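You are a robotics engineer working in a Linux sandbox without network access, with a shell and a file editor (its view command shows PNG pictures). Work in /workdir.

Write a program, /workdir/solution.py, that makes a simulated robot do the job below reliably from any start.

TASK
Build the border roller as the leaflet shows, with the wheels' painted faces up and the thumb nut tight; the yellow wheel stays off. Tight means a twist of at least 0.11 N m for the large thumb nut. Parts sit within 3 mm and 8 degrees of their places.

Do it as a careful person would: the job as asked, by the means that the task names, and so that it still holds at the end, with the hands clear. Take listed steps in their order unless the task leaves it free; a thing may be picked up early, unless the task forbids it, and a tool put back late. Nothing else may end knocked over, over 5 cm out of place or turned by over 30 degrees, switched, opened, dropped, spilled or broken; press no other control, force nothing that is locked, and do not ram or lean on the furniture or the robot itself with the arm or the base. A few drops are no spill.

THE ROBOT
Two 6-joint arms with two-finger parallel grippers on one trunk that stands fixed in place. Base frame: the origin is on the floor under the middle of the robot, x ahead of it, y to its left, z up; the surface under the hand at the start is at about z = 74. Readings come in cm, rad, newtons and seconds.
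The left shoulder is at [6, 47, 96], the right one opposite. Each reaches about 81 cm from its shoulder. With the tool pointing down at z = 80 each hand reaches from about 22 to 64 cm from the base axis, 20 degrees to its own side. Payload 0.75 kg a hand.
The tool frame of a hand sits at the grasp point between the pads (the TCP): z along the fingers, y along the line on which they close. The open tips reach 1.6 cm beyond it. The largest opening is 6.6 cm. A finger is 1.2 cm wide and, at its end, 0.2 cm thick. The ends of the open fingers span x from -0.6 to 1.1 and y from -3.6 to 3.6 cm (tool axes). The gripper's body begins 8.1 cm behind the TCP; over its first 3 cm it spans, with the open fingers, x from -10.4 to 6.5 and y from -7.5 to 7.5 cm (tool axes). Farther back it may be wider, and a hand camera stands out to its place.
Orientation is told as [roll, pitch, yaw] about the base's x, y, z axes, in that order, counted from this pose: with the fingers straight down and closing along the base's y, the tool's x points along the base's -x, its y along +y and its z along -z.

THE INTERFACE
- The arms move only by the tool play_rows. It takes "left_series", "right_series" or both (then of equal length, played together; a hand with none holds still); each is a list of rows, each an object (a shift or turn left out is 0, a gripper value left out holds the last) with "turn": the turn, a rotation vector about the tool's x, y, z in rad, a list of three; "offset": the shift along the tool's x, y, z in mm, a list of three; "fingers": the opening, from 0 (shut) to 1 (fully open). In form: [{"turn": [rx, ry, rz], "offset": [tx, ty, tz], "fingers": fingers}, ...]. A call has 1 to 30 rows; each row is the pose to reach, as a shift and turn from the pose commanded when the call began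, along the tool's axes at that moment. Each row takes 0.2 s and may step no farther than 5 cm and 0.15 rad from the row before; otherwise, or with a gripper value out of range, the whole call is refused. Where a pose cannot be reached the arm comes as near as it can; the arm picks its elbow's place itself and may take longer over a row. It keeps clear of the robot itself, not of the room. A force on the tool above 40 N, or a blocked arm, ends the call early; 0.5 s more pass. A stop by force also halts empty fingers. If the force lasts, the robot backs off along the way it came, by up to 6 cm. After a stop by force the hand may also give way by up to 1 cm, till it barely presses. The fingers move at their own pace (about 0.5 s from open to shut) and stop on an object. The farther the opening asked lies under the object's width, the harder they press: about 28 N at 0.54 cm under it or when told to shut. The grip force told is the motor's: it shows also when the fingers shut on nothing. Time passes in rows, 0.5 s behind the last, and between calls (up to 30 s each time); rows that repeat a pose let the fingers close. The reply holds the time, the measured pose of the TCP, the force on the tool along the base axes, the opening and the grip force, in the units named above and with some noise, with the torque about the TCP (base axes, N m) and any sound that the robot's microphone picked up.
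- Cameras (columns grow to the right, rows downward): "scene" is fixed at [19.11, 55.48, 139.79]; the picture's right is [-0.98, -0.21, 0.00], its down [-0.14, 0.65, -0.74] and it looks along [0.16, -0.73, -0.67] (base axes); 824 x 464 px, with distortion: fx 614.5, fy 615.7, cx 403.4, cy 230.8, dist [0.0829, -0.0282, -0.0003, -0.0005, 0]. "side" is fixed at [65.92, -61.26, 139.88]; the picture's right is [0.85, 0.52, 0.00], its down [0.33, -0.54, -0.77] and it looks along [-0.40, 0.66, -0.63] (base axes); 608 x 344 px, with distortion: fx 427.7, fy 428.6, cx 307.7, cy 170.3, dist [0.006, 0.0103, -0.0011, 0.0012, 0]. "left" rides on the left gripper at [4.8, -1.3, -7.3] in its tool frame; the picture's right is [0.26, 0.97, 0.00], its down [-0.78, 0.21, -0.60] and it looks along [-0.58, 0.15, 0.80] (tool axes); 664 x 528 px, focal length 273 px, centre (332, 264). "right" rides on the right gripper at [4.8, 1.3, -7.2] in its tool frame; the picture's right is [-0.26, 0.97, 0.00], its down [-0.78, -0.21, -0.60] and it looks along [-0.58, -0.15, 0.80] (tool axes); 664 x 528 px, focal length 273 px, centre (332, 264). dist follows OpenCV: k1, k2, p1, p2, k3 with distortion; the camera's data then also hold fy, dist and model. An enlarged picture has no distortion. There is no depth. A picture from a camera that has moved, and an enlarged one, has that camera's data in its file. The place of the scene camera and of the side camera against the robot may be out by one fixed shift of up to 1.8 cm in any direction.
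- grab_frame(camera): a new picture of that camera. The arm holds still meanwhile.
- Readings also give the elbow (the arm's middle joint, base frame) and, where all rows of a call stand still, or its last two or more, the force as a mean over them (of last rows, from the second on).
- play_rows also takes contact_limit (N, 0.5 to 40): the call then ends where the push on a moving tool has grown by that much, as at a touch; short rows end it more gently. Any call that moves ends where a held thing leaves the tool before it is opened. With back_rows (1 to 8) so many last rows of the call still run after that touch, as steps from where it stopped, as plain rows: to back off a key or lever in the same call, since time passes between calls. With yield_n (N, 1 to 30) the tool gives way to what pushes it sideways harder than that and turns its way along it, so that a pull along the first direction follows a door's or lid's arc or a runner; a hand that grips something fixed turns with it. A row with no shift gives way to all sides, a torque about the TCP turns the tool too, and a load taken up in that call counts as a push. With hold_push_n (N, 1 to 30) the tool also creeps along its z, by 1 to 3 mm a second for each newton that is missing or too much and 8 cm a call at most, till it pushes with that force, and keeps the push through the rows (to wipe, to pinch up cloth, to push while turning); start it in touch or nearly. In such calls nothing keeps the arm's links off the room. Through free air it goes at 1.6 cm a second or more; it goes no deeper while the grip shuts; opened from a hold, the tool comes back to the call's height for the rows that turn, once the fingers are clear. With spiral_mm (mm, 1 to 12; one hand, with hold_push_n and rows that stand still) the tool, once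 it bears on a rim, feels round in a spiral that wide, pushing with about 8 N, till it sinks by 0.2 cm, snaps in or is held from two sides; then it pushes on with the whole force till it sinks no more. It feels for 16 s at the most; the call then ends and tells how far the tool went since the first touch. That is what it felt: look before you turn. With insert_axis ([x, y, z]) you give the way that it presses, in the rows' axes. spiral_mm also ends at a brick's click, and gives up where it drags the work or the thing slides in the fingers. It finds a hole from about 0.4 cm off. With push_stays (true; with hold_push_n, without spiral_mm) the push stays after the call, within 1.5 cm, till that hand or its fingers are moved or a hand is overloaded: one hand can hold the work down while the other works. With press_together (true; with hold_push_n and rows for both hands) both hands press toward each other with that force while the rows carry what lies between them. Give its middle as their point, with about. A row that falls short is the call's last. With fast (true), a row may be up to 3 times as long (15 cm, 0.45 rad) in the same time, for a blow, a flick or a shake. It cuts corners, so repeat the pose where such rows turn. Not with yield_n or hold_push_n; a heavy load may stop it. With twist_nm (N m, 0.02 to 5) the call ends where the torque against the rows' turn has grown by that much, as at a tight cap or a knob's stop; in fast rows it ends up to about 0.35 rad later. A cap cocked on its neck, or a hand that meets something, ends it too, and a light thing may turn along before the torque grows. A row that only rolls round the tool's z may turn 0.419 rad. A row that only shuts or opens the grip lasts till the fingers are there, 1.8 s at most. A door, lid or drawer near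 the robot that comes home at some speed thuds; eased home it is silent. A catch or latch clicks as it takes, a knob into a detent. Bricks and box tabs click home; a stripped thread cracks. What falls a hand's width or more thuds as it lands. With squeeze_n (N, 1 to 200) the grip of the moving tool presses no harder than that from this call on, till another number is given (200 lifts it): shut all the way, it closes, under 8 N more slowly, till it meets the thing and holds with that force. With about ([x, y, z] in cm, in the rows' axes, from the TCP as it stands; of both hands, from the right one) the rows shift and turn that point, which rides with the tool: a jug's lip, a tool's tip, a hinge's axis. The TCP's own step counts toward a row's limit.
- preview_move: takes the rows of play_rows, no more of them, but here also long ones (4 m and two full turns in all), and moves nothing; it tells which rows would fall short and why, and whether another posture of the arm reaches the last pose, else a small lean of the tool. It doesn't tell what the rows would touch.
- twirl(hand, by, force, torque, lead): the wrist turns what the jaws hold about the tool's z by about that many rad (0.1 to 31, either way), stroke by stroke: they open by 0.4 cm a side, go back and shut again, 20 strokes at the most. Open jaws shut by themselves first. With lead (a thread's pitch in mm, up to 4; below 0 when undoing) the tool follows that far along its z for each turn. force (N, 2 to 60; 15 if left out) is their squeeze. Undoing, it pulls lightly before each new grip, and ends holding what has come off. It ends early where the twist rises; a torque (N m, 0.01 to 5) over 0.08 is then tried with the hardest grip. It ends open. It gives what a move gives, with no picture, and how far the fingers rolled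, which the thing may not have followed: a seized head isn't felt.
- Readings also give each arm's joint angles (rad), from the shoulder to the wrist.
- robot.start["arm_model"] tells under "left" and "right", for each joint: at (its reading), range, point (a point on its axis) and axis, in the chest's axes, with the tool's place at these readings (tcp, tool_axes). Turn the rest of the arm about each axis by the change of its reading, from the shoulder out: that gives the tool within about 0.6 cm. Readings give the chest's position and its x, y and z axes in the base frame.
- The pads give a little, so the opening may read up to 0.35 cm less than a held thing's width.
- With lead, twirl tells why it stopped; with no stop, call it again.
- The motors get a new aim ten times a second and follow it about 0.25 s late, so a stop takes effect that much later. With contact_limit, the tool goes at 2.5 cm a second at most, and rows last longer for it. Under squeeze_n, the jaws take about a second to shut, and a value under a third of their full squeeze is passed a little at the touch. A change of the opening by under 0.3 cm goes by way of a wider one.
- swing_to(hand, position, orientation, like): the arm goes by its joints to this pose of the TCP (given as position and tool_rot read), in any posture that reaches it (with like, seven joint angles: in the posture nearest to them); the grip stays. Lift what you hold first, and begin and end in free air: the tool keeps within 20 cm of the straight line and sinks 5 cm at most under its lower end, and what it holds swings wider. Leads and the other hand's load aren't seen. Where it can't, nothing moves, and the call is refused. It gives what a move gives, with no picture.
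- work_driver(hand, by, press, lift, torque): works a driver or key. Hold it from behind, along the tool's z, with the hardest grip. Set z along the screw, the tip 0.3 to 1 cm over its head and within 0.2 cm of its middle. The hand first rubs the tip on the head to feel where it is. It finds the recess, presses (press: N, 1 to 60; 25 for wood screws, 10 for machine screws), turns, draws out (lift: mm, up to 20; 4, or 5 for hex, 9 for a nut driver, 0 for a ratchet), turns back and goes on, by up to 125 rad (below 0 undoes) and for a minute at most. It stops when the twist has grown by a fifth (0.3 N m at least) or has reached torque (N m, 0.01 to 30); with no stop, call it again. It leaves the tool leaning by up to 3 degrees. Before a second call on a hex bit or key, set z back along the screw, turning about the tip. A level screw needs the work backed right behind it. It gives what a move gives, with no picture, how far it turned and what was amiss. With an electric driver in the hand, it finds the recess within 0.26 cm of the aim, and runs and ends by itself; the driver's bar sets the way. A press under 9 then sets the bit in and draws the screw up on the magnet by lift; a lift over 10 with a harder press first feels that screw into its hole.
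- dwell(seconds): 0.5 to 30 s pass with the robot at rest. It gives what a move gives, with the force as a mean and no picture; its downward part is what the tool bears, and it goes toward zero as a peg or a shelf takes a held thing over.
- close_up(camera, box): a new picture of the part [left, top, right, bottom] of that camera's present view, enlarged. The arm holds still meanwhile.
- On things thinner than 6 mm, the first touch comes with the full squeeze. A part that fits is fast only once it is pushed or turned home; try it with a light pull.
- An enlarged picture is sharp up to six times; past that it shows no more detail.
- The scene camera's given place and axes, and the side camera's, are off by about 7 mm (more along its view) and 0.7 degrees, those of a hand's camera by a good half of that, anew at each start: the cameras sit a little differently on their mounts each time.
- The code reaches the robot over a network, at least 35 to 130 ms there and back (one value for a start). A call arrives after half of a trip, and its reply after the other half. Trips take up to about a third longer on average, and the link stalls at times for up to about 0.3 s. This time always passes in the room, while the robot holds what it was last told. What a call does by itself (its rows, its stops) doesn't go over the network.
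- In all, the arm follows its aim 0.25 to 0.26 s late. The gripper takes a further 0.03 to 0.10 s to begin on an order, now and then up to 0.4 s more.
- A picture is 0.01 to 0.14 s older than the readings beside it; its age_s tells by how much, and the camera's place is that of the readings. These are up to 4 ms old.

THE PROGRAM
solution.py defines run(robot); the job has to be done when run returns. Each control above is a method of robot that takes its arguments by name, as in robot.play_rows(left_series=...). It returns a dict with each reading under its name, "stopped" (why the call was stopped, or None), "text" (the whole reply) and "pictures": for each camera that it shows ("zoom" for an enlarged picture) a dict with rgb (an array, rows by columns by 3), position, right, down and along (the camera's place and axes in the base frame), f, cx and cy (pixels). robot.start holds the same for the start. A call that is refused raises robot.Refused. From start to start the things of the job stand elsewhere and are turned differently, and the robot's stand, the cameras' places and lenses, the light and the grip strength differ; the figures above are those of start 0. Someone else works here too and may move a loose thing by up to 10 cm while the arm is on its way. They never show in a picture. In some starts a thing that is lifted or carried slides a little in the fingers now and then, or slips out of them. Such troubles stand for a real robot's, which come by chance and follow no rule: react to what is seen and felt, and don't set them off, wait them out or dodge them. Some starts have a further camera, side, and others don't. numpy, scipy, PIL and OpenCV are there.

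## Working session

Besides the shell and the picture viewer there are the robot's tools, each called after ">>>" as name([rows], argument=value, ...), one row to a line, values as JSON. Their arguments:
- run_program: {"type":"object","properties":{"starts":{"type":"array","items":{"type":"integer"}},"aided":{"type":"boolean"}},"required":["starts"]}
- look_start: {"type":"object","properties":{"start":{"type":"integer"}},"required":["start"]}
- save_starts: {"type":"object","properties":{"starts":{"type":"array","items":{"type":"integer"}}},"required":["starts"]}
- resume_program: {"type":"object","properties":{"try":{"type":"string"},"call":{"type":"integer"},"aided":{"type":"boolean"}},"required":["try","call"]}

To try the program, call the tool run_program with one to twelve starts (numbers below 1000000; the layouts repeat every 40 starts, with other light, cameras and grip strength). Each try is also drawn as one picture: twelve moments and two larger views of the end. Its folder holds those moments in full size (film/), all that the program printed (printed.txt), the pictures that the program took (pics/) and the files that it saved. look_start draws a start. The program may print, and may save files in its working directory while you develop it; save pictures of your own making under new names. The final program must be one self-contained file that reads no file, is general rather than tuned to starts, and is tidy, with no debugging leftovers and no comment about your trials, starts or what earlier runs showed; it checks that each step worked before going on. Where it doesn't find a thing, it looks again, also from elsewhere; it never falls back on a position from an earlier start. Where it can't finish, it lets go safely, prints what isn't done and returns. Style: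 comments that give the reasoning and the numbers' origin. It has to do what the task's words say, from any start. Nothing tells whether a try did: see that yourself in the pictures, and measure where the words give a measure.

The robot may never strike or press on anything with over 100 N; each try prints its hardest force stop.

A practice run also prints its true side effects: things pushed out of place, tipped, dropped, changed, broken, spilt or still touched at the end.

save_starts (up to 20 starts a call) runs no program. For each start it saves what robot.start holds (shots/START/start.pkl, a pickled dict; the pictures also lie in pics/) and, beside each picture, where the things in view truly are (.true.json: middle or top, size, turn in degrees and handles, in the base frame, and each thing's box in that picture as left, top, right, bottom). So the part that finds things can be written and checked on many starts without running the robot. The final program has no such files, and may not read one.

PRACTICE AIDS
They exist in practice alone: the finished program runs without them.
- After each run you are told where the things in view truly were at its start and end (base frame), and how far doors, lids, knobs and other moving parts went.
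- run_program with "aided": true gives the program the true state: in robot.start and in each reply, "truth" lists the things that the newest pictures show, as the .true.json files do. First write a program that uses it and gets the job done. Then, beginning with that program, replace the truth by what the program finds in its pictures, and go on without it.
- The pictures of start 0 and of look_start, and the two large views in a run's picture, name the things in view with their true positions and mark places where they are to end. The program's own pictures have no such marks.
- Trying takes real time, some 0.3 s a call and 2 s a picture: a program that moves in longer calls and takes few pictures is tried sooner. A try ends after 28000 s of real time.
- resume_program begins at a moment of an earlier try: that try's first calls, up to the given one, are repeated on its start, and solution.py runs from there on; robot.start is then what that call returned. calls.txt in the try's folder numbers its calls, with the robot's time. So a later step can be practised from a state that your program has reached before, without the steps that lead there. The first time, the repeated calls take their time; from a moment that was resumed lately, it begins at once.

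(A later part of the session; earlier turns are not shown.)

>>> run_program(starts=[22,35,3,18], aided=true)

```text
start 22: the program ran to its end; ended at 597 s after 355 calls; force stops 0; side effects: none; picture: runs/035_start22/film.png
truly, at the start (base frame, cm): roller handle middle [31.5, -4.5, 79.1], turned -155.0 degrees; black spacer middle [20.8, 12.8, 74.4], turned 71.0 degrees; blue wave wheel middle [48.0, -1.3, 74.8], turned -34.0 degrees; black spacer middle [45.0, 18.4, 74.4], turned 16.0 degrees; green tree wheel middle [27.7, -16.2, 74.8], turned -46.0 degrees; black spacer middle [38.2, 7.0, 74.4], turned -110.0 degrees; red hill wheel middle [27.8, 8.5, 74.8], turned 33.0 degrees; large thumb nut middle [31.3, 17.8, 74.7], turned -45.0 degrees; green globe segment middle [38.8, -35.3, 79.9], turned -90.0 degrees; purple globe segment middle [47.0, -35.3, 79.9], turned -90.0 degrees; red globe segment middle [30.6, -35.3, 79.9], turned -90.0 degrees; drying board middle [34.7, -35.0, 74.9], turned -90.0 degrees; yellow road wheel middle [45.7, -12.0, 74.8], turned -129.0 degrees; blue globe segment middle [22.4, -35.3, 79.9], turned -90.0 degrees; globe pillar middle [38.2, -45.5, 84.0], turned -180.0 degrees; leaflet middle [64.8, -5.7, 87.3], turned -93.0 degrees
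truly, at the end (base frame, cm): roller handle middle [31.5, -4.5, 79.1], turned -155.0 degrees; black spacer middle [20.8, 12.8, 74.4], turned 71.0 degrees; blue wave wheel middle [48.0, -1.3, 74.8], turned -34.0 degrees; black spacer middle [45.0, 18.4, 74.4], turned 16.0 degrees; green tree wheel middle [36.2, -11.5, 76.6], turned -14.0 degrees; black spacer middle [31.8, 16.3, 74.9], turned -46.0 degrees; red hill wheel middle [27.8, 8.5, 74.8], turned 33.0 degrees; large thumb nut middle [38.1, 18.3, 75.2], turned 137.0 degrees; red globe segment middle [30.6, -35.3, 79.9], turned -90.0 degrees; blue globe segment middle [22.4, -35.3, 79.9], turned -90.0 degrees; green globe segment middle [38.8, -35.3, 79.9], turned -90.0 degrees; model hut middle [38.8, 42.8, 75.3], turned 180.0 degrees; drying board middle [34.7, -35.0, 74.9], turned -90.0 degrees; purple globe segment middle [47.0, -35.3, 79.9], turned -90.0 degrees; globe pillar middle [38.2, -45.5, 84.0], turned -180.0 degrees; yellow road wheel middle [45.7, -12.0, 74.8], turned -129.0 degrees
nut 0 upright cost 1 moved 0.1 [44.01 10.08] True -39.0 on edge ([44.3, 10.5, 75.2], -149.0, 90)
nut 1 on edge cost 13 moved 0.2 [37.83 17.91] False 0.0 on edge ([37.9, 18.3, 75.2], -165.0, 90)
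nut 2 on edge cost 2 moved 0.1 [34.05 11.94] True 51.0 upright ([34.2, 12.2, 74.7], -22.0, 0)
nut 3 upright cost 2 moved 0.1 [43.96 10.03] True -39.0 on edge ([44.2, 10.4, 75.2], -149.0, 90)
nut 4 on edge cost 13 moved 0.1 [38.12 17.96] False 0.0 on edge ([38.2, 18.3, 75.2], -164.0, 90)
nut 5 on edge cost 2 moved 0.1 [33.97 12.08] True 51.0 upright ([34.2, 12.3, 74.7], -22.0, 0)
nut 6 upright cost 2 moved 0.1 [43.91  9.98] True -39.0 on edge ([44.2, 10.4, 75.2], -150.0, 90)
nut 7 on edge cost 13 moved 0.0 [37.98 17.96] False 0.0 on edge ([38.1, 18.3, 75.2], 137.0, 90)
green 0 upright cost 1 moved 0.2 [ 35.93 -11.84] True -39.0 on edge ([36.4, -11.5, 76.6], -10.0, 90)
green 1 on edge cost 13 moved 0.1 [ 36.12 -13.94] False 10.0 on edge ([36.7, -13.7, 76.5], -28.0, 90)
green 2 on edge cost 1 moved 0.1 [ 25.99 -15.89] True 51.0 upright ([26.6, -15.7, 74.8], -61.0, 0)
green 3 upright cost 1 moved 0.4 [ 35.67 -11.78] True -39.0 on edge ([36.2, -11.5, 76.6], -14.0, 90)
spacer 0 upright cost 6 moved 0.3 [34.28 12.21] True 51.0 on edge ([34.3, 12.4, 74.9], 91.0, 90)
spacer 1 on edge cost 5 moved 1.0 [32.9  15.68] True 26.0 upright ([33.0, 15.9, 74.4], 117.0, 180)
spacer 2 upright cost 2 moved 0.0 [38.01 11.97] True -39.0 on edge ([38.1, 12.3, 74.9], 16.0, 90)
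spacer 3 on edge cost 13 moved 0.1 [31.87 16.06] False -0.0 on edge ([31.8, 16.3, 74.9], -46.0, 90)

start 35: the program ran to its end; ended at 664 s after 363 calls; force stops 0; side effects: none; picture: runs/035_start35/film.png
truly, at the start (base frame, cm): roller handle middle [58.8, 3.8, 79.1], turned 80.0 degrees; black spacer middle [37.0, -23.9, 74.4], turned -72.0 degrees; blue wave wheel middle [33.0, 3.6, 74.8], turned -156.0 degrees; black spacer middle [36.4, -13.9, 74.4], turned 64.0 degrees; green tree wheel middle [52.6, -28.1, 74.8], turned 166.0 degrees; black spacer middle [42.5, -26.2, 74.4], turned 64.0 degrees; red hill wheel middle [50.0, 1.4, 74.8], turned 146.0 degrees; large thumb nut middle [37.9, -30.8, 74.7], turned -105.0 degrees; blue globe segment middle [32.4, -40.3, 79.9], turned -90.0 degrees; red globe segment middle [40.6, -40.3, 79.9], turned -90.0 degrees; yellow road wheel middle [55.7, -17.0, 74.8], turned -129.0 degrees; green globe segment middle [48.8, -40.3, 79.9], turned -90.0 degrees; drying board middle [44.7, -40.0, 74.9], turned -90.0 degrees; model hut middle [48.8, 37.8, 75.3], turned 180.0 degrees; purple globe segment middle [57.0, -40.3, 79.9], turned -90.0 degrees
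truly, at the end (base frame, cm): roller handle middle [58.8, 3.8, 79.1], turned 80.0 degrees; black spacer middle [37.0, -23.9, 74.4], turned -72.0 degrees; blue wave wheel middle [48.7, -9.6, 76.6], turned -135.0 degrees; black spacer middle [44.0, -4.4, 74.9], turned -60.0 degrees; green tree wheel middle [52.6, -28.1, 74.8], turned 166.0 degrees; black spacer middle [42.5, -26.2, 74.4], turned 64.0 degrees; red hill wheel middle [50.0, 1.4, 74.8], turned 146.0 degrees; large thumb nut middle [43.8, -14.6, 75.2], turned -151.0 degrees; yellow road wheel middle [55.7, -17.0, 74.8], turned -129.0 degrees; leaflet middle [78.1, -14.3, 87.3], turned -97.0 degrees; red globe segment middle [40.6, -40.3, 79.9], turned -90.0 degrees; green globe segment middle [48.8, -40.3, 79.9], turned -90.0 degrees; drying board middle [44.7, -40.0, 74.9], turned -90.0 degrees; blue globe segment middle [32.4, -40.3, 79.9], turned -90.0 degrees; purple globe segment middle [57.0, -40.3, 79.9], turned -90.0 degrees; model hut middle [48.8, 37.8, 75.3], turned 180.0 degrees
nut 0 upright cost 1 moved 0.3 [52.23 -8.13] True -39.0 on edge ([52.1, -8.6, 75.2], -30.0, 90)
nut 1 on edge cost 19 moved 0.3 [ 43.98 -15.71] False 20.0 on edge ([43.8, -16.2, 75.2], -31.0, 90)
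nut 2 on edge cost 4 moved 0.2 [52.15 -7.88] True -39.0 upright ([52.0, -8.4, 74.7], 38.0, 0)
nut 3 upright cost 2 moved 0.1 [ 44.1  -13.91] True 51.0 on edge ([43.9, -14.5, 75.2], -150.0, 90)
nut 4 on edge cost 5 moved 0.1 [52.13 -8.02] True -24.0 flipped ([52.0, -8.5, 74.7], -8.0, 180)
nut 5 flipped cost 2 moved 0.3 [ 42.3  -15.84] True 51.0 on edge ([42.1, -16.3, 75.2], 14.0, 90)
nut 6 on edge cost 3 moved 0.2 [52.17 -7.92] True -39.0 upright ([52.0, -8.4, 74.7], 37.0, 0)
nut 7 upright cost 2 moved 0.0 [ 44.01 -14.03] True 51.0 on edge ([43.8, -14.6, 75.2], -151.0, 90)
blue 0 upright cost 1 moved 2.5 [ 48.84 -10.22] True -32.0 on edge ([48.7, -10.7, 76.6], -121.0, 90)
blue 1 on edge cost 13 moved 0.2 [ 47.81 -10.04] False 10.0 on edge ([47.7, -10.6, 76.5], -134.0, 90)
blue 2 on edge cost 13 moved 0.1 [48.05 -9.95] False 10.0 on edge ([47.9, -10.5, 76.6], -135.0, 90)
blue 3 on edge cost 13 moved 1.3 [48.84 -9.04] False 10.0 on edge ([48.7, -9.6, 76.6], -135.0, 90)
spacer 0 upright cost 2 moved 0.2 [44.03 -3.77] True -39.0 on edge ([43.8, -4.3, 74.9], -61.0, 90)
spacer 1 on edge cost 14 moved 0.1 [ 38.03 -12.07] False 10.0 on edge ([37.7, -12.5, 74.9], -60.0, 90)
spacer 2 on edge cost 2 moved 0.1 [ 38.09 -14.01] True 51.0 upright ([37.9, -14.5, 74.4], 82.0, 0)
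spacer 3 upright cost 2 moved 0.2 [44.19 -3.95] True -39.0 on edge ([44.0, -4.4, 74.9], -60.0, 90)

start 3: the program ran to its end; ended at 594 s after 340 calls; force stops 0; side effects: none; picture: runs/035_start3/film.png
truly, at the start (base frame, cm): roller handle middle [43.5, 19.3, 79.1], turned -175.0 degrees; black spacer middle [27.2, -18.1, 74.4], turned 67.0 degrees; blue wave wheel middle [47.7, 31.4, 74.8], turned 147.0 degrees; black spacer middle [49.4, 12.4, 74.4], turned 4.0 degrees; green tree wheel middle [26.3, -3.1, 74.8], turned -132.0 degrees; black spacer middle [24.3, -13.9, 74.4], turned -179.0 degrees; red hill wheel middle [27.0, 16.9, 74.8], turned 138.0 degrees; large thumb nut middle [48.4, 5.2, 74.7], turned -89.0 degrees; yellow road wheel middle [45.7, -2.0, 74.8], turned -129.0 degrees; red globe segment middle [30.6, -25.3, 79.9], turned -90.0 degrees; blue globe segment middle [22.4, -25.3, 79.9], turned -90.0 degrees; green globe segment middle [38.8, -25.3, 79.9], turned -90.0 degrees; drying board middle [34.7, -25.0, 74.9], turned -90.0 degrees; purple globe segment middle [47.0, -25.3, 79.9], turned -90.0 degrees; model hut middle [38.8, 52.8, 75.3], turned 180.0 degrees; leaflet middle [68.7, 5.7, 87.3], turned -85.0 degrees
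truly, at the end (base frame, cm): 
nut 0 upright cost 2 moved 0.2 [34.22 26.04] True 51.0 on edge ([34.6, 25.9, 75.2], -166.0, 90)
nut 1 on edge cost 2 moved 0.3 [34.26 26.2 ] True 51.0 flipped None
nut 2 flipped cost 1 moved 0.3 [38.27 26.09] True -39.0 on edge ([38.7, 26.0, 75.2], -106.0, 90)
nut 3 on edge cost 13 moved 0.3 [34.23 25.89] False 0.0 on edge ([34.7, 25.8, 75.2], -30.0, 90)
nut 4 on edge cost 2 moved 0.5 [38.45 25.95] True -39.0 upright ([38.9, 25.8, 74.7], -82.0, 0)
nut 5 upright the left arm cannot reach [37.9 26.1 76. ] [34.   26.   75.41] ([38.9, 25.8, 74.7], -82.0, 0)
nut 6 upright cost 2 moved 0.2 [34.1  26.11] True 51.0 on edge ([34.5, 26.0, 75.2], -165.0, 90)
nut 7 on edge cost 2 moved 0.3 [34.26 26.09] True 51.0 flipped None
blue 0 upright cost 1 moved 0.4 [35.7  1.7] True -39.0 on edge None
blue 1 on edge cost 1 moved 0.3 [33.84 -7.77] True 51.0 flipped None
blue 2 flipped cost 1 moved 0.3 [42.02 10.34] True -32.0 on edge None
blue 3 on edge cost 12 moved 0.5 [41.83 10.51] False 0.0 on edge None
spacer 0 upright cost 2 moved 0.4 [34.32 12.3 ] True -39.0 on edge None
spacer 1 on edge cost 12 moved 0.1 [33.91 11.98] False 0.0 on edge None
spacer 2 on edge cost 2 moved 0.4 [34.12 -7.64] True 51.0 upright None
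spacer 3 upright the spacer part is not where or as it was [34.  12.  75.1] None

start 18: the program ran to its end; ended at 607 s after 364 calls; force stops 0; side effects: none; picture: runs/035_start18/film.png
truly, at the start (base frame, cm): roller handle middle [28.1, -5.2, 79.1], turned -165.0 degrees; black spacer middle [19.9, -19.0, 74.4], turned 49.0 degrees; blue wave wheel middle [45.9, -2.6, 74.8], turned 7.0 degrees; black spacer middle [29.0, -20.7, 74.4], turned 43.0 degrees; green tree wheel middle [35.1, 7.0, 74.8], turned -101.0 degrees; black spacer middle [29.2, -26.5, 74.4], turned 48.0 degrees; red hill wheel middle [46.9, 13.6, 74.8], turned -53.0 degrees; large thumb nut middle [35.5, 13.6, 74.7], turned -74.0 degrees; yellow road wheel middle [45.7, -12.0, 74.8], turned -129.0 degrees; red globe segment middle [30.6, -35.3, 79.9], turned -90.0 degrees; green globe segment middle [38.8, -35.3, 79.9], turned -90.0 degrees; blue globe segment middle [22.4, -35.3, 79.9], turned -90.0 degrees; purple globe segment middle [47.0, -35.3, 79.9], turned -90.0 degrees; drying board middle [34.7, -35.0, 74.9], turned -90.0 degrees; model hut middle [38.8, 42.8, 75.3], turned 180.0 degrees; leaflet middle [66.6, -6.6, 87.3], turned -100.0 degrees
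truly, at the end (base frame, cm): roller handle middle [28.1, -5.2, 79.1], turned -165.0 degrees; black spacer middle [19.9, -19.0, 74.4], turned 49.0 degrees; blue wave wheel middle [43.9, 5.4, 76.6], turned -150.0 degrees; black spacer middle [39.9, -8.3, 74.9], turned -16.0 degrees; green tree wheel middle [35.1, 7.0, 74.8], turned -101.0 degrees; black spacer middle [29.2, -26.5, 74.4], turned 48.0 degrees; red hill wheel middle [46.9, 13.6, 74.8], turned -53.0 degrees; large thumb nut middle [32.1, 15.7, 75.2], turned -136.0 degrees; yellow road wheel middle [45.7, -12.0, 74.8], turned -129.0 degrees; leaflet middle [66.6, -6.6, 87.3], turned -100.0 degrees; purple globe segment middle [47.0, -35.3, 79.9], turned -90.0 degrees; green globe segment middle [38.8, -35.3, 79.9], turned -90.0 degrees; red globe segment middle [30.6, -35.3, 79.9], turned -90.0 degrees; drying board middle [34.7, -35.0, 74.9], turned -90.0 degrees; blue globe segment middle [22.4, -35.3, 79.9], turned -90.0 degrees; globe pillar middle [38.2, -45.5, 84.0], turned 180.0 degrees
nut 0 upright cost 2 moved 0.5 [31.75 15.52] True 51.0 on edge ([31.9, 15.2, 75.2], -136.0, 90)
nut 1 on edge cost 12 moved 0.0 [32.04 16.02] False 0.0 on edge ([32.2, 15.7, 75.2], -136.0, 90)
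nut 2 on edge cost 3 moved 0.2 [28.17  5.93] True -39.0 upright ([28.3, 5.6, 74.7], -113.0, 0)
nut 3 upright cost 2 moved 0.4 [32.36 15.85] True 51.0 on edge ([32.5, 15.5, 75.2], -135.0, 90)
nut 4 on edge cost 12 moved 0.2 [32.18 16.03] False 0.0 on edge ([32.3, 15.7, 75.2], -136.0, 90)
nut 5 on edge cost 2 moved 0.3 [28.17  5.8 ] True -39.0 upright ([28.2, 5.5, 74.7], -113.0, 0)
nut 6 upright cost 2 moved 0.2 [32.19 16.09] True 51.0 on edge ([32.3, 15.7, 75.2], -136.0, 90)
nut 7 on edge cost 12 moved 0.1 [31.93 16.08] False 0.0 on edge ([32.1, 15.7, 75.2], -136.0, 90)
blue 0 upright cost 13 moved 0.6 [43.44  5.82] True -32.0 on edge ([43.6, 5.2, 76.6], -151.0, 90)
blue 1 on edge cost 14 moved 1.0 [38.79 13.39] False 10.0 on edge ([38.9, 12.9, 76.6], -46.0, 90)
blue 2 on edge cost 7 moved 0.1 [43.9   5.99] True -12.0 upright ([44.1, 5.5, 74.8], 16.0, 0)
blue 3 upright cost 2 moved 0.3 [43.7   5.92] True -32.0 on edge ([43.9, 5.4, 76.6], -150.0, 90)
spacer 0 upright cost 2 moved 0.5 [40.53 -7.9 ] True -39.0 on edge ([40.4, -8.3, 74.9], -15.0, 90)
spacer 1 on edge cost 20 moved 0.3 [ 36.29 -17.85] False 15.0 on edge ([36.1, -18.3, 74.9], -82.0, 90)
spacer 2 on edge cost 5 moved 0.3 [ 34.29 -15.92] True 26.0 upright ([34.2, -16.3, 74.4], -38.0, 0)
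spacer 3 upright cost 2 moved 0.1 [40.06 -7.93] True -39.0 on edge ([39.9, -8.3, 74.9], -16.0, 90)
```

```bash
cd /workdir; ls; ls dev; wc -l src/*.py; cat dev/build.sh dev/final.sh dev/sum.sh dev/run1.py
```

```text
dev
pics
runs
shots
solution.py
src
start0
a.txt
arm0.py
b.txt
build.sh
cal.pkl
ed.py
ex.py
exp2.py
exp3.py
exp4.py
exp5.py
exp6.py
exp7.py
exp8.py
final.sh
fit1.py
gstat.py
kin.py
leaf0.png
leaf1.png
m.png
m_scene0.png
m_scene1.png
mont.py
off.py
pic.py
plans.pkl
pnp.pkl
pnp.py
pp.py
probe2.py
probe3.py
probe4.py
rect.py
resume_head.py
run1.py
run2.py
run3.py
sol_025.py
sol_027.py
sol_030.py
sol_032_clean.py
src_032
sum.sh
sv3.png
sv35.png
t1.py
t10.py
t11.py
t12.py
t13.py
t14.py
t14a.txt
t14b.txt
t14m.py
t15.py
t16.py
t17.py
t18.py
t19.py
t2.py
t20.py
t21.py
t22.py
t23.py
t24.py
t25.py
t26.py
t27.py
t28.py
t29.py
t3.py
t30.py
t4.py
t5.py
t6.py
t7.py
t8.py
t9.py
tips.pkl
util.py
worlds.pkl
  321 src/a_base.py
  160 src/b_see.py
  242 src/c_find.py
  377 src/d_plan.py
  575 src/e_job.py
 1675 total
#!/bin/bash
# build.sh RUNFILE : dev build
cd /workdir; cat src/a_base.py src/b_see.py src/c_find.py src/d_plan.py src/e_job.py $@ > solution.py; python3 -c "import ast;ast.parse(open('solution.py').read())"
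#!/bin/bash
# final.sh : clean build
cd /workdir; cat src/[a-e]_*.py | grep -v '#DEV' > solution.py; python3 -c "import ast;ast.parse(open('solution.py').read())"; python3 -m pyflakes solution.py 2>/dev/null
#!/bin/bash
# sum.sh RUN : notable events of each try
for d in /workdir/runs/$1_start*; do echo "== $(basename $d) $(grep -c survey $d/dev.txt) surveys; way $(grep '  way' $d/dev.txt | awk '{printf "%.1f ", $4}'); twist $(grep TWIST $d/dev.txt | awk '{printf "%s ", $3}')"; grep "SHIFT\|SETBACK\|TROUBLE\|STOPPED\|FAR OFF\|shy" $d/dev.txt | cut -c1-${2:-170} | head -${3:-12}; done


_run = run
def run(robot):
    try:
        _run(robot)
    finally:
        pickle.dump((LOG, VIEWS, FITS), open("log.pkl", "wb"))
```

```bash
cd /workdir; cat src/a_base.py
```

```text
"""Builds the border roller: spacer, blue, spacer, green, spacer, red wheel, thumb nut.

Lengths are in cm and angles in rad, in the base frame, unless a comment says otherwise.
"""
from collections import Counter, namedtuple
from contextlib import contextmanager

import cv2
import numpy as np
from scipy import ndimage
from scipy.optimize import least_squares
from scipy.spatial.transform import Rotation

TABLE = 74.0
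UP = np.array([0.0, 0.0, 1.0])
TOOL_DOWN = np.diag([-1.0, 1.0, -1.0])   # the tool's axes at roll = pitch = yaw = 0
JOINTS = [0, 1, 3, 4, 5, 6]              # the third joint reading is a dummy
OPENING = 6.6
FINGER_TIP = 1.6                         # how far the tips reach beyond the TCP
WRIST = 20.0                             # how far the wrist lies behind it
PAD_MIDDLE = 0.3                         # the hand cameras show the tips to span tool x = -0.2 to 0.85
import pickle, time, traceback #DEV
np.set_printoptions(precision=2, suppress=True, linewidth=200) #DEV
LOG = []; VIEWS = []; FITS = [] #DEV
def say(*a): print(f"[{LOG[-1][5] if LOG else 0:.0f}]", *a, file=open("dev.txt", "a"), flush=True) #DEV


class Trouble(Exception):
    """The job cannot go on."""


class Setback(Exception):
    """A step did not work; the things have to be looked at afresh."""


def rot(vector):
    return Rotation.from_rotvec(vector).as_matrix()


def rot_vector(matrix):
    return Rotation.from_matrix(matrix).as_rotvec()


def wrap(angle):
    return (angle + np.pi) % (2 * np.pi) - np.pi


def heading(angle):
    return np.stack([np.cos(angle), np.sin(angle), np.zeros_like(angle)], -1)


def at(xy, height):
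    """The point, or points, at that height above the table."""
    xy = np.asarray(xy, float)[..., :2]
    return np.concatenate([xy, np.full_like(xy[..., :1], TABLE + height)], -1)


def flat_distance(a, b):
    return float(np.hypot(a[0] - b[0], a[1] - b[1]))


def line_distance(p, a, b):
    """From p to the line between a and b, seen from above."""
    offset, line = (p - a)[..., :2], (b - a)[..., :2]
    share = np.clip((offset * line).sum(-1) / (line ** 2).sum(-1), 0, 1)
    return np.linalg.norm(offset - share[..., None] * line, axis=-1)


def attitude(yaw, lean=0.0):
    """Tool axes with the jaws closing level, the hand camera facing the heading `yaw`,
    and the fingers leaning towards that heading."""
    yaw, lean = np.broadcast_arrays(yaw, lean)
    along = np.sin(lean)[..., None] * heading(yaw) - np.cos(lean)[..., None] * UP
    across = heading(yaw + np.pi / 2)
    return np.stack([np.cross(across, along), across, along], -1)


def yaw_of(R):
    return np.arctan2(-R[..., 0, 1], R[..., 1, 1])


# ---------------------------------------------------------------- the arms

class Chain:
    """One arm's kinematics, from robot.start["arm_model"]."""

    def __init__(self, start, side):
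        model = start["arm_model"][side]
        chest_axes = np.array(start["chest axes"], float).T
        chest = np.array(start["chest position"], float)
        self.home = np.array(model["at"])[JOINTS]
        self.limits = np.array(model["range"])[JOINTS]
        self.points = np.array(model["point"])[JOINTS] @ chest_axes.T + chest
        self.axes = np.array(model["axis"])[JOINTS] @ chest_axes.T
        self.axes /= np.linalg.norm(self.axes, axis=1)[:, None]
        self.tcp = chest_axes @ np.array(model["tcp"]) + chest
        self.tool = Rotation.from_matrix(chest_axes @ np.array(model["tool_axes"]).T).as_matrix()

    def _links(self, q):
        turns = rot(self.axes * (q - self.home)[:, None])
        R, t, points, axes = np.eye(3), np.zeros(3), [], []
        for point, axis, turn in zip(self.points, self.axes, turns):
            points.append(R @ point + t)
            axes.append(R @ axis)
            t = t + R @ (point - turn @ point)
            R = R @ turn
        return R @ self.tcp + t, R @ self.tool, np.array(points), np.array(axes)

    def forward(self, q):
        return self._links(q)[:2]

    def inverse(self, p, R, q):
        """Joint angles near q for the pose, and the error left (turns count with the lever
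        from wrist to TCP)."""
        for _ in range(60):
            now_p, now_R, points, axes = self._links(q)
            error = np.r_[p - now_p, WRIST * rot_vector(R @ now_R.T)]
            if np.linalg.norm(error) < 1e-4:
                break
            jac = np.vstack([np.cross(axes, now_p - points).T, WRIST * axes.T])
            step = np.linalg.solve(jac.T @ jac + 0.05 * np.eye(6), jac.T @ error)
            q = np.clip(q + step * min(1, 0.3 / np.abs(step).max()), *self.limits.T)
        return q, np.linalg.norm(error)


class Arm:
    """An arm with its hand camera. p and R are the tool's true pose: the readings, put
    right by `errors` (six joint offsets, the camera's shift and its turn on the mount)."""

    # Command minus reading of each joint after it has moved in its minus and in its plus
    # direction. Friction makes the two differ; gravity shifts both at shoulder and elbow.
    LAG = np.array([[-0.003, -0.048, -0.02, -0.002, -0.003, -0.002], [0.003, -0.008, 0.0, 0.002, 0.003, 0.002]])

    def __init__(self, robot, side):
        self.robot, self.side = robot, side
        self.sign = 1 if side == "left" else -1
        self.chain = Chain(robot.start, side)
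        self.shoulder = self.chain.points[1]
        self.errors = np.zeros(12)
        self.lag = self.LAG.copy()
        self._take(robot.start)
        self.command = self.q + self.LAG.mean(0)
        self.anchored = False  # whether `command` is known for sure
        self.picture = robot.start["pictures"][side]
        p, R = self.chain.forward(self.q)
        axes = np.array([self.picture[name] for name in ("right", "down", "along")], float).T
        self.mount_p = R.T @ (self.picture["position"] - p)
        self.mount_R = Rotation.from_matrix(R.T @ axes).as_matrix()
        self.mat_colour = np.ones(3)
        self.clear = None      # where in its picture the open fingers leave the view free

    def _take(self, reply):
        """The pose is read finer than the joints are, so the joints are found from it."""
        self.reply = reply
        p = np.array(reply[self.side + "_position"], float)
        R = Rotation.from_euler("xyz", reply[self.side + "_tool_rot"]).as_matrix() @ TOOL_DOWN
        self.q = self.chain.inverse(p, R, np.array(reply[self.side + "_joint angles"])[JOINTS])[0]
        self.width = reply[self.side + "_grip_width"]

    @property
    def p(self):
        return self.chain.forward(self.q + self.errors[:6])[0]

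    @property
    def R(self):
        return self.chain.forward(self.q + self.errors[:6])[1]

    @property
    def twist(self):
        """The torque against a clockwise turn of the upright tool, in N m."""
        return self.reply[self.side + "_moment"][2]

    def camera_pose(self, q, errors=None):
        errors = self.errors if errors is None else errors
        p, R = self.chain.forward(q + errors[:6])
        return p + R @ (self.mount_p + errors[6:9]), R @ self.mount_R @ rot(errors[9:])

    def outward(self, p):
        """The heading from the shoulder to p."""
        return np.arctan2(p[..., 1] - self.shoulder[1], p[..., 0] - self.shoulder[0])

    def roll(self, p, R):
        """About how far the wrist is rolled in that pose."""
        return wrap(yaw_of(R) - self.outward(p - WRIST * R[..., 2]))

    def joints_for(self, p, R):
        """Joint readings at which the tool truly has this pose, elbow up."""
        seed = np.array([-self.sign * self.outward(p - WRIST * R[:, 2]), 0.5, 1.2, 0, 1.3, self.sign * self.roll(p, R)])
        q, error = self.chain.inverse(p, R, np.clip(seed, *self.chain.limits.T))
        if error > 0.05:
            raise Setback(f"the {self.side} arm cannot reach {np.round(p, 1)}")
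        return q - self.errors[:6]

    def row(self, q):
        """The row that commands these joint angles."""
        (p, R), (base_p, base_R) = self.chain.forward(q), self.chain.forward(self.command)
        return {"offset": (10 * base_R.T @ (p - base_p)).tolist(), "turn": rot_vector(base_R.T @ R).tolist()}

    def reaches(self, p, R):
        """Whether the robot would let the tool go straight down to that pose."""
        rows = [self.row(self.joints_for(p, R) + self.lag[1])]
        return "fall short" not in self.robot.preview_move(**{self.side + "_series": rows})["text"]

    def anchor(self):
        """Rows count from the commanded pose, which is not told: command a known one.
        For free air only."""
        self.command = self.q + self.LAG.mean(0)
        p, R = self.chain.forward(self.command)
        rpy = Rotation.from_matrix(R @ TOOL_DOWN).as_euler("xyz")
        self._take(self.robot.swing_to(hand=self.side, position=p.tolist(), orientation=rpy.tolist(),
                                       like=self.reply[self.side + "_joint angles"]))
        self.anchored = True

    def play(self, path, opening=None, **options):
        """Commands the joint vectors in `path`, with rows put in between to stay well under
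        the limits of 5 cm and 0.15 rad a row."""
        poses, before = [], self.command
        for q in path:
            (p, R), (last_p, last_R) = self.chain.forward(q), self.chain.forward(before)
            count = int(max(np.linalg.norm(p - last_p) / 4, np.linalg.norm(rot_vector(R @ last_R.T)) / 0.135)) + 1
            poses += [before + (q - before) * (step + 1) / count for step in range(count)]
            before = q
        fingers = {} if opening is None else {"fingers": float(min(1, opening / OPENING))}
        for first in range(0, len(poses), 25):
            part = poses[first:first + 25]
            rows = [{**self.row(q), **fingers} for q in part]
            q0 = self.q #DEV
            self._take(self.robot.play_rows(**{self.side + "_series": rows}, **options))
            self.command = part[-1]
            LOG.append((self.side, q0, self.q, self.command, len(rows), self.reply["clock"], self.reply[self.side + "_ft_force"], self.width)) #DEV
            if self.reply["stopped"] or "out of reach" in self.reply["text"]:
                say("STOPPED", self.reply["stopped"], self.p, self.width, self.reply[self.side + "_ft_force"], [l for l in self.reply["text"].split("\n") if "out of reach" in l]) #DEV
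                self.command, self.anchored = self.q, False
                raise Setback(f"the {self.side} arm did not arrive ({self.reply['stopped'] or 'out of reach'})")

    def follow(self, goals, opening=None, learn=True):
        """Takes the joints through `goals`. Each is commanded ahead by its lag for the way
        it goes, and in free air that lag is learnt anew from where the joint comes to rest."""
        path, before, lag, way = [], self.q, self.command - self.q, np.zeros(6)
        for goal in goals:
            way = np.where(np.abs(goal - before) > 3e-4, np.sign(goal - before), way)
            lag = np.where(way > 0, self.lag[1], np.where(way < 0, self.lag[0], lag))
            path.append(goal + lag)
            before = goal
        self.play(path + path[-1:], opening)
        if learn and self.anchored:
            seen = np.clip(self.command - self.q, self.LAG[0] - 0.02, self.LAG[1] + 0.02)
            if np.abs(self.command - self.q - seen).max() > 0.02: say("FAR OFF", self.command - self.q) #DEV
            self.lag += 0.7 * (seen - self.lag) * np.array([way < 0, way > 0])

    def move(self, p, R=None, pace=2.5, opening=None, learn=True):
        """The TCP goes to p along a straight line, at `pace` cm a row."""
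        from_p, from_R = self.p, self.R
        turn = np.zeros(3) if R is None else rot_vector(R @ from_R.T)
        count = int(max(np.linalg.norm(p - from_p) / pace, np.linalg.norm(turn) / 0.1)) + 1
        q, goals = self.q + self.errors[:6], []
        for share in np.arange(1, count + 1) / count:
            q = self.chain.inverse(from_p + share * (p - from_p), rot(share * turn) @ from_R, q)[0]
            goals.append(q - self.errors[:6])
        self.follow(goals, opening, learn)
        if self.verbose: say("     move to", p - TABLE * UP, "err mm", 10 * (self.p - p), "deg", 57.3 * rot_vector(self.R @ (rot(turn) @ from_R).T), "F", self.reply[self.side + "_ft_force"], "w", self.width) #DEV
    verbose = False #DEV

    def settle(self, p, R):
        """Friction scatters the end of a move by up to 0.5 cm. Repeats it, ever less fussily."""
        for tolerance in np.linspace(0.14, 0.35, 8):
            if np.linalg.norm(self.p - p) < tolerance:
                break
            self.move(p, R)

    def travel(self, p, R, opening=None):
        """A long move through free air, straight in joint space but never below its ends."""
        goal = self.joints_for(p, R)
        count = int(max(np.linalg.norm(p - self.p) / 3, np.abs(goal - self.q).max() / 0.11)) + 1
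        goals = []
        for share in np.arange(1, count + 1) / count:
            q = self.q + share * (goal - self.q) + self.errors[:6]
            via_p, via_R = self.chain.forward(q)
            via_p[2] = max(via_p[2], self.p[2] + share * (p[2] - self.p[2]))
            goals.append(self.chain.inverse(via_p, via_R, q)[0] - self.errors[:6])
        self.follow(goals, opening)
        if self.verbose: say("     travel to", p - TABLE * UP, "err mm", 10 * (self.p - p), "deg", 57.3 * rot_vector(self.R @ R.T), "w", self.width) #DEV

    def jaws(self, opening, **options):
        self.play([self.command] * 3, opening, **options)

    def relax(self):
        """Commands the middle of each joint's friction band. The arm stays where it is,
        but no longer tends to creep on in the direction it came."""
        self.play([self.q + self.lag.mean(0)] * 2)

    def roll_to(self, angle, pace, **options):
        """Turns the last joint alone, to that angle clockwise from its middle as seen along
        the fingers. Returns whether it got there without being stopped."""
        turn = angle + self.sign * self.command[5]
        count = int(abs(turn) / pace) + 1
        rows = [{"turn": [0.0, 0.0, float(turn * step / count)]} for step in [*range(1, count + 1), count]]
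        before = self.q
        self._take(self.robot.play_rows(**{self.side + "_series": rows}, **options))
        q0 = before; r = self.reply; say(f"   roll t={r['clock']} q7 {-self.sign * q0[5]:.3f}->{-self.sign * self.q[5]:.3f} of {angle:.3f} M", r[self.side + "_moment"], "F", r[self.side + "_ft_force"], "w", self.width, r[self.side + "_grasp_force"], (r["stopped"] or "")[:70], [l for l in r["text"].split("\n") if "sound" in l or "heard" in l]) #DEV
        if self.reply["stopped"]:
            self.command, self.anchored = np.r_[before[:5], self.q[5]], False
            return False
        self.command = np.r_[self.command[:5], -self.sign * angle]
        return True

    def look(self, centre=None, radius=3.0):
        """A picture of the hand camera, enlarged to a ball round `centre` if that is given."""
        if centre is None:
            return View(self.robot.grab_frame(camera=self.side)["pictures"][self.side], self)
        c, R = self.camera_pose(self.q)
        x, y, z = (centre - c) @ R
        pic = self.picture
        rows, columns = pic["rgb"].shape[:2]
        z = max(z, 1.0)
        u, v = pic["cx"] + pic["f"] * x / z, pic["cy"] + pic["f"] * y / z
        # Off its axis the wide lens stretches a ball by 1 / cos of the angle.
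        half = min(pic["f"] * radius * np.linalg.norm([x, y, z]) / z ** 2, rows / 2)
        u, v = np.clip(u, half, columns - half), np.clip(v, half, rows - half)
        box = [int(u - half), int(v - half), int(u + half), int(v + half)]
        return View(self.robot.close_up(camera=self.side, box=box)["pictures"]["zoom"], self)
```

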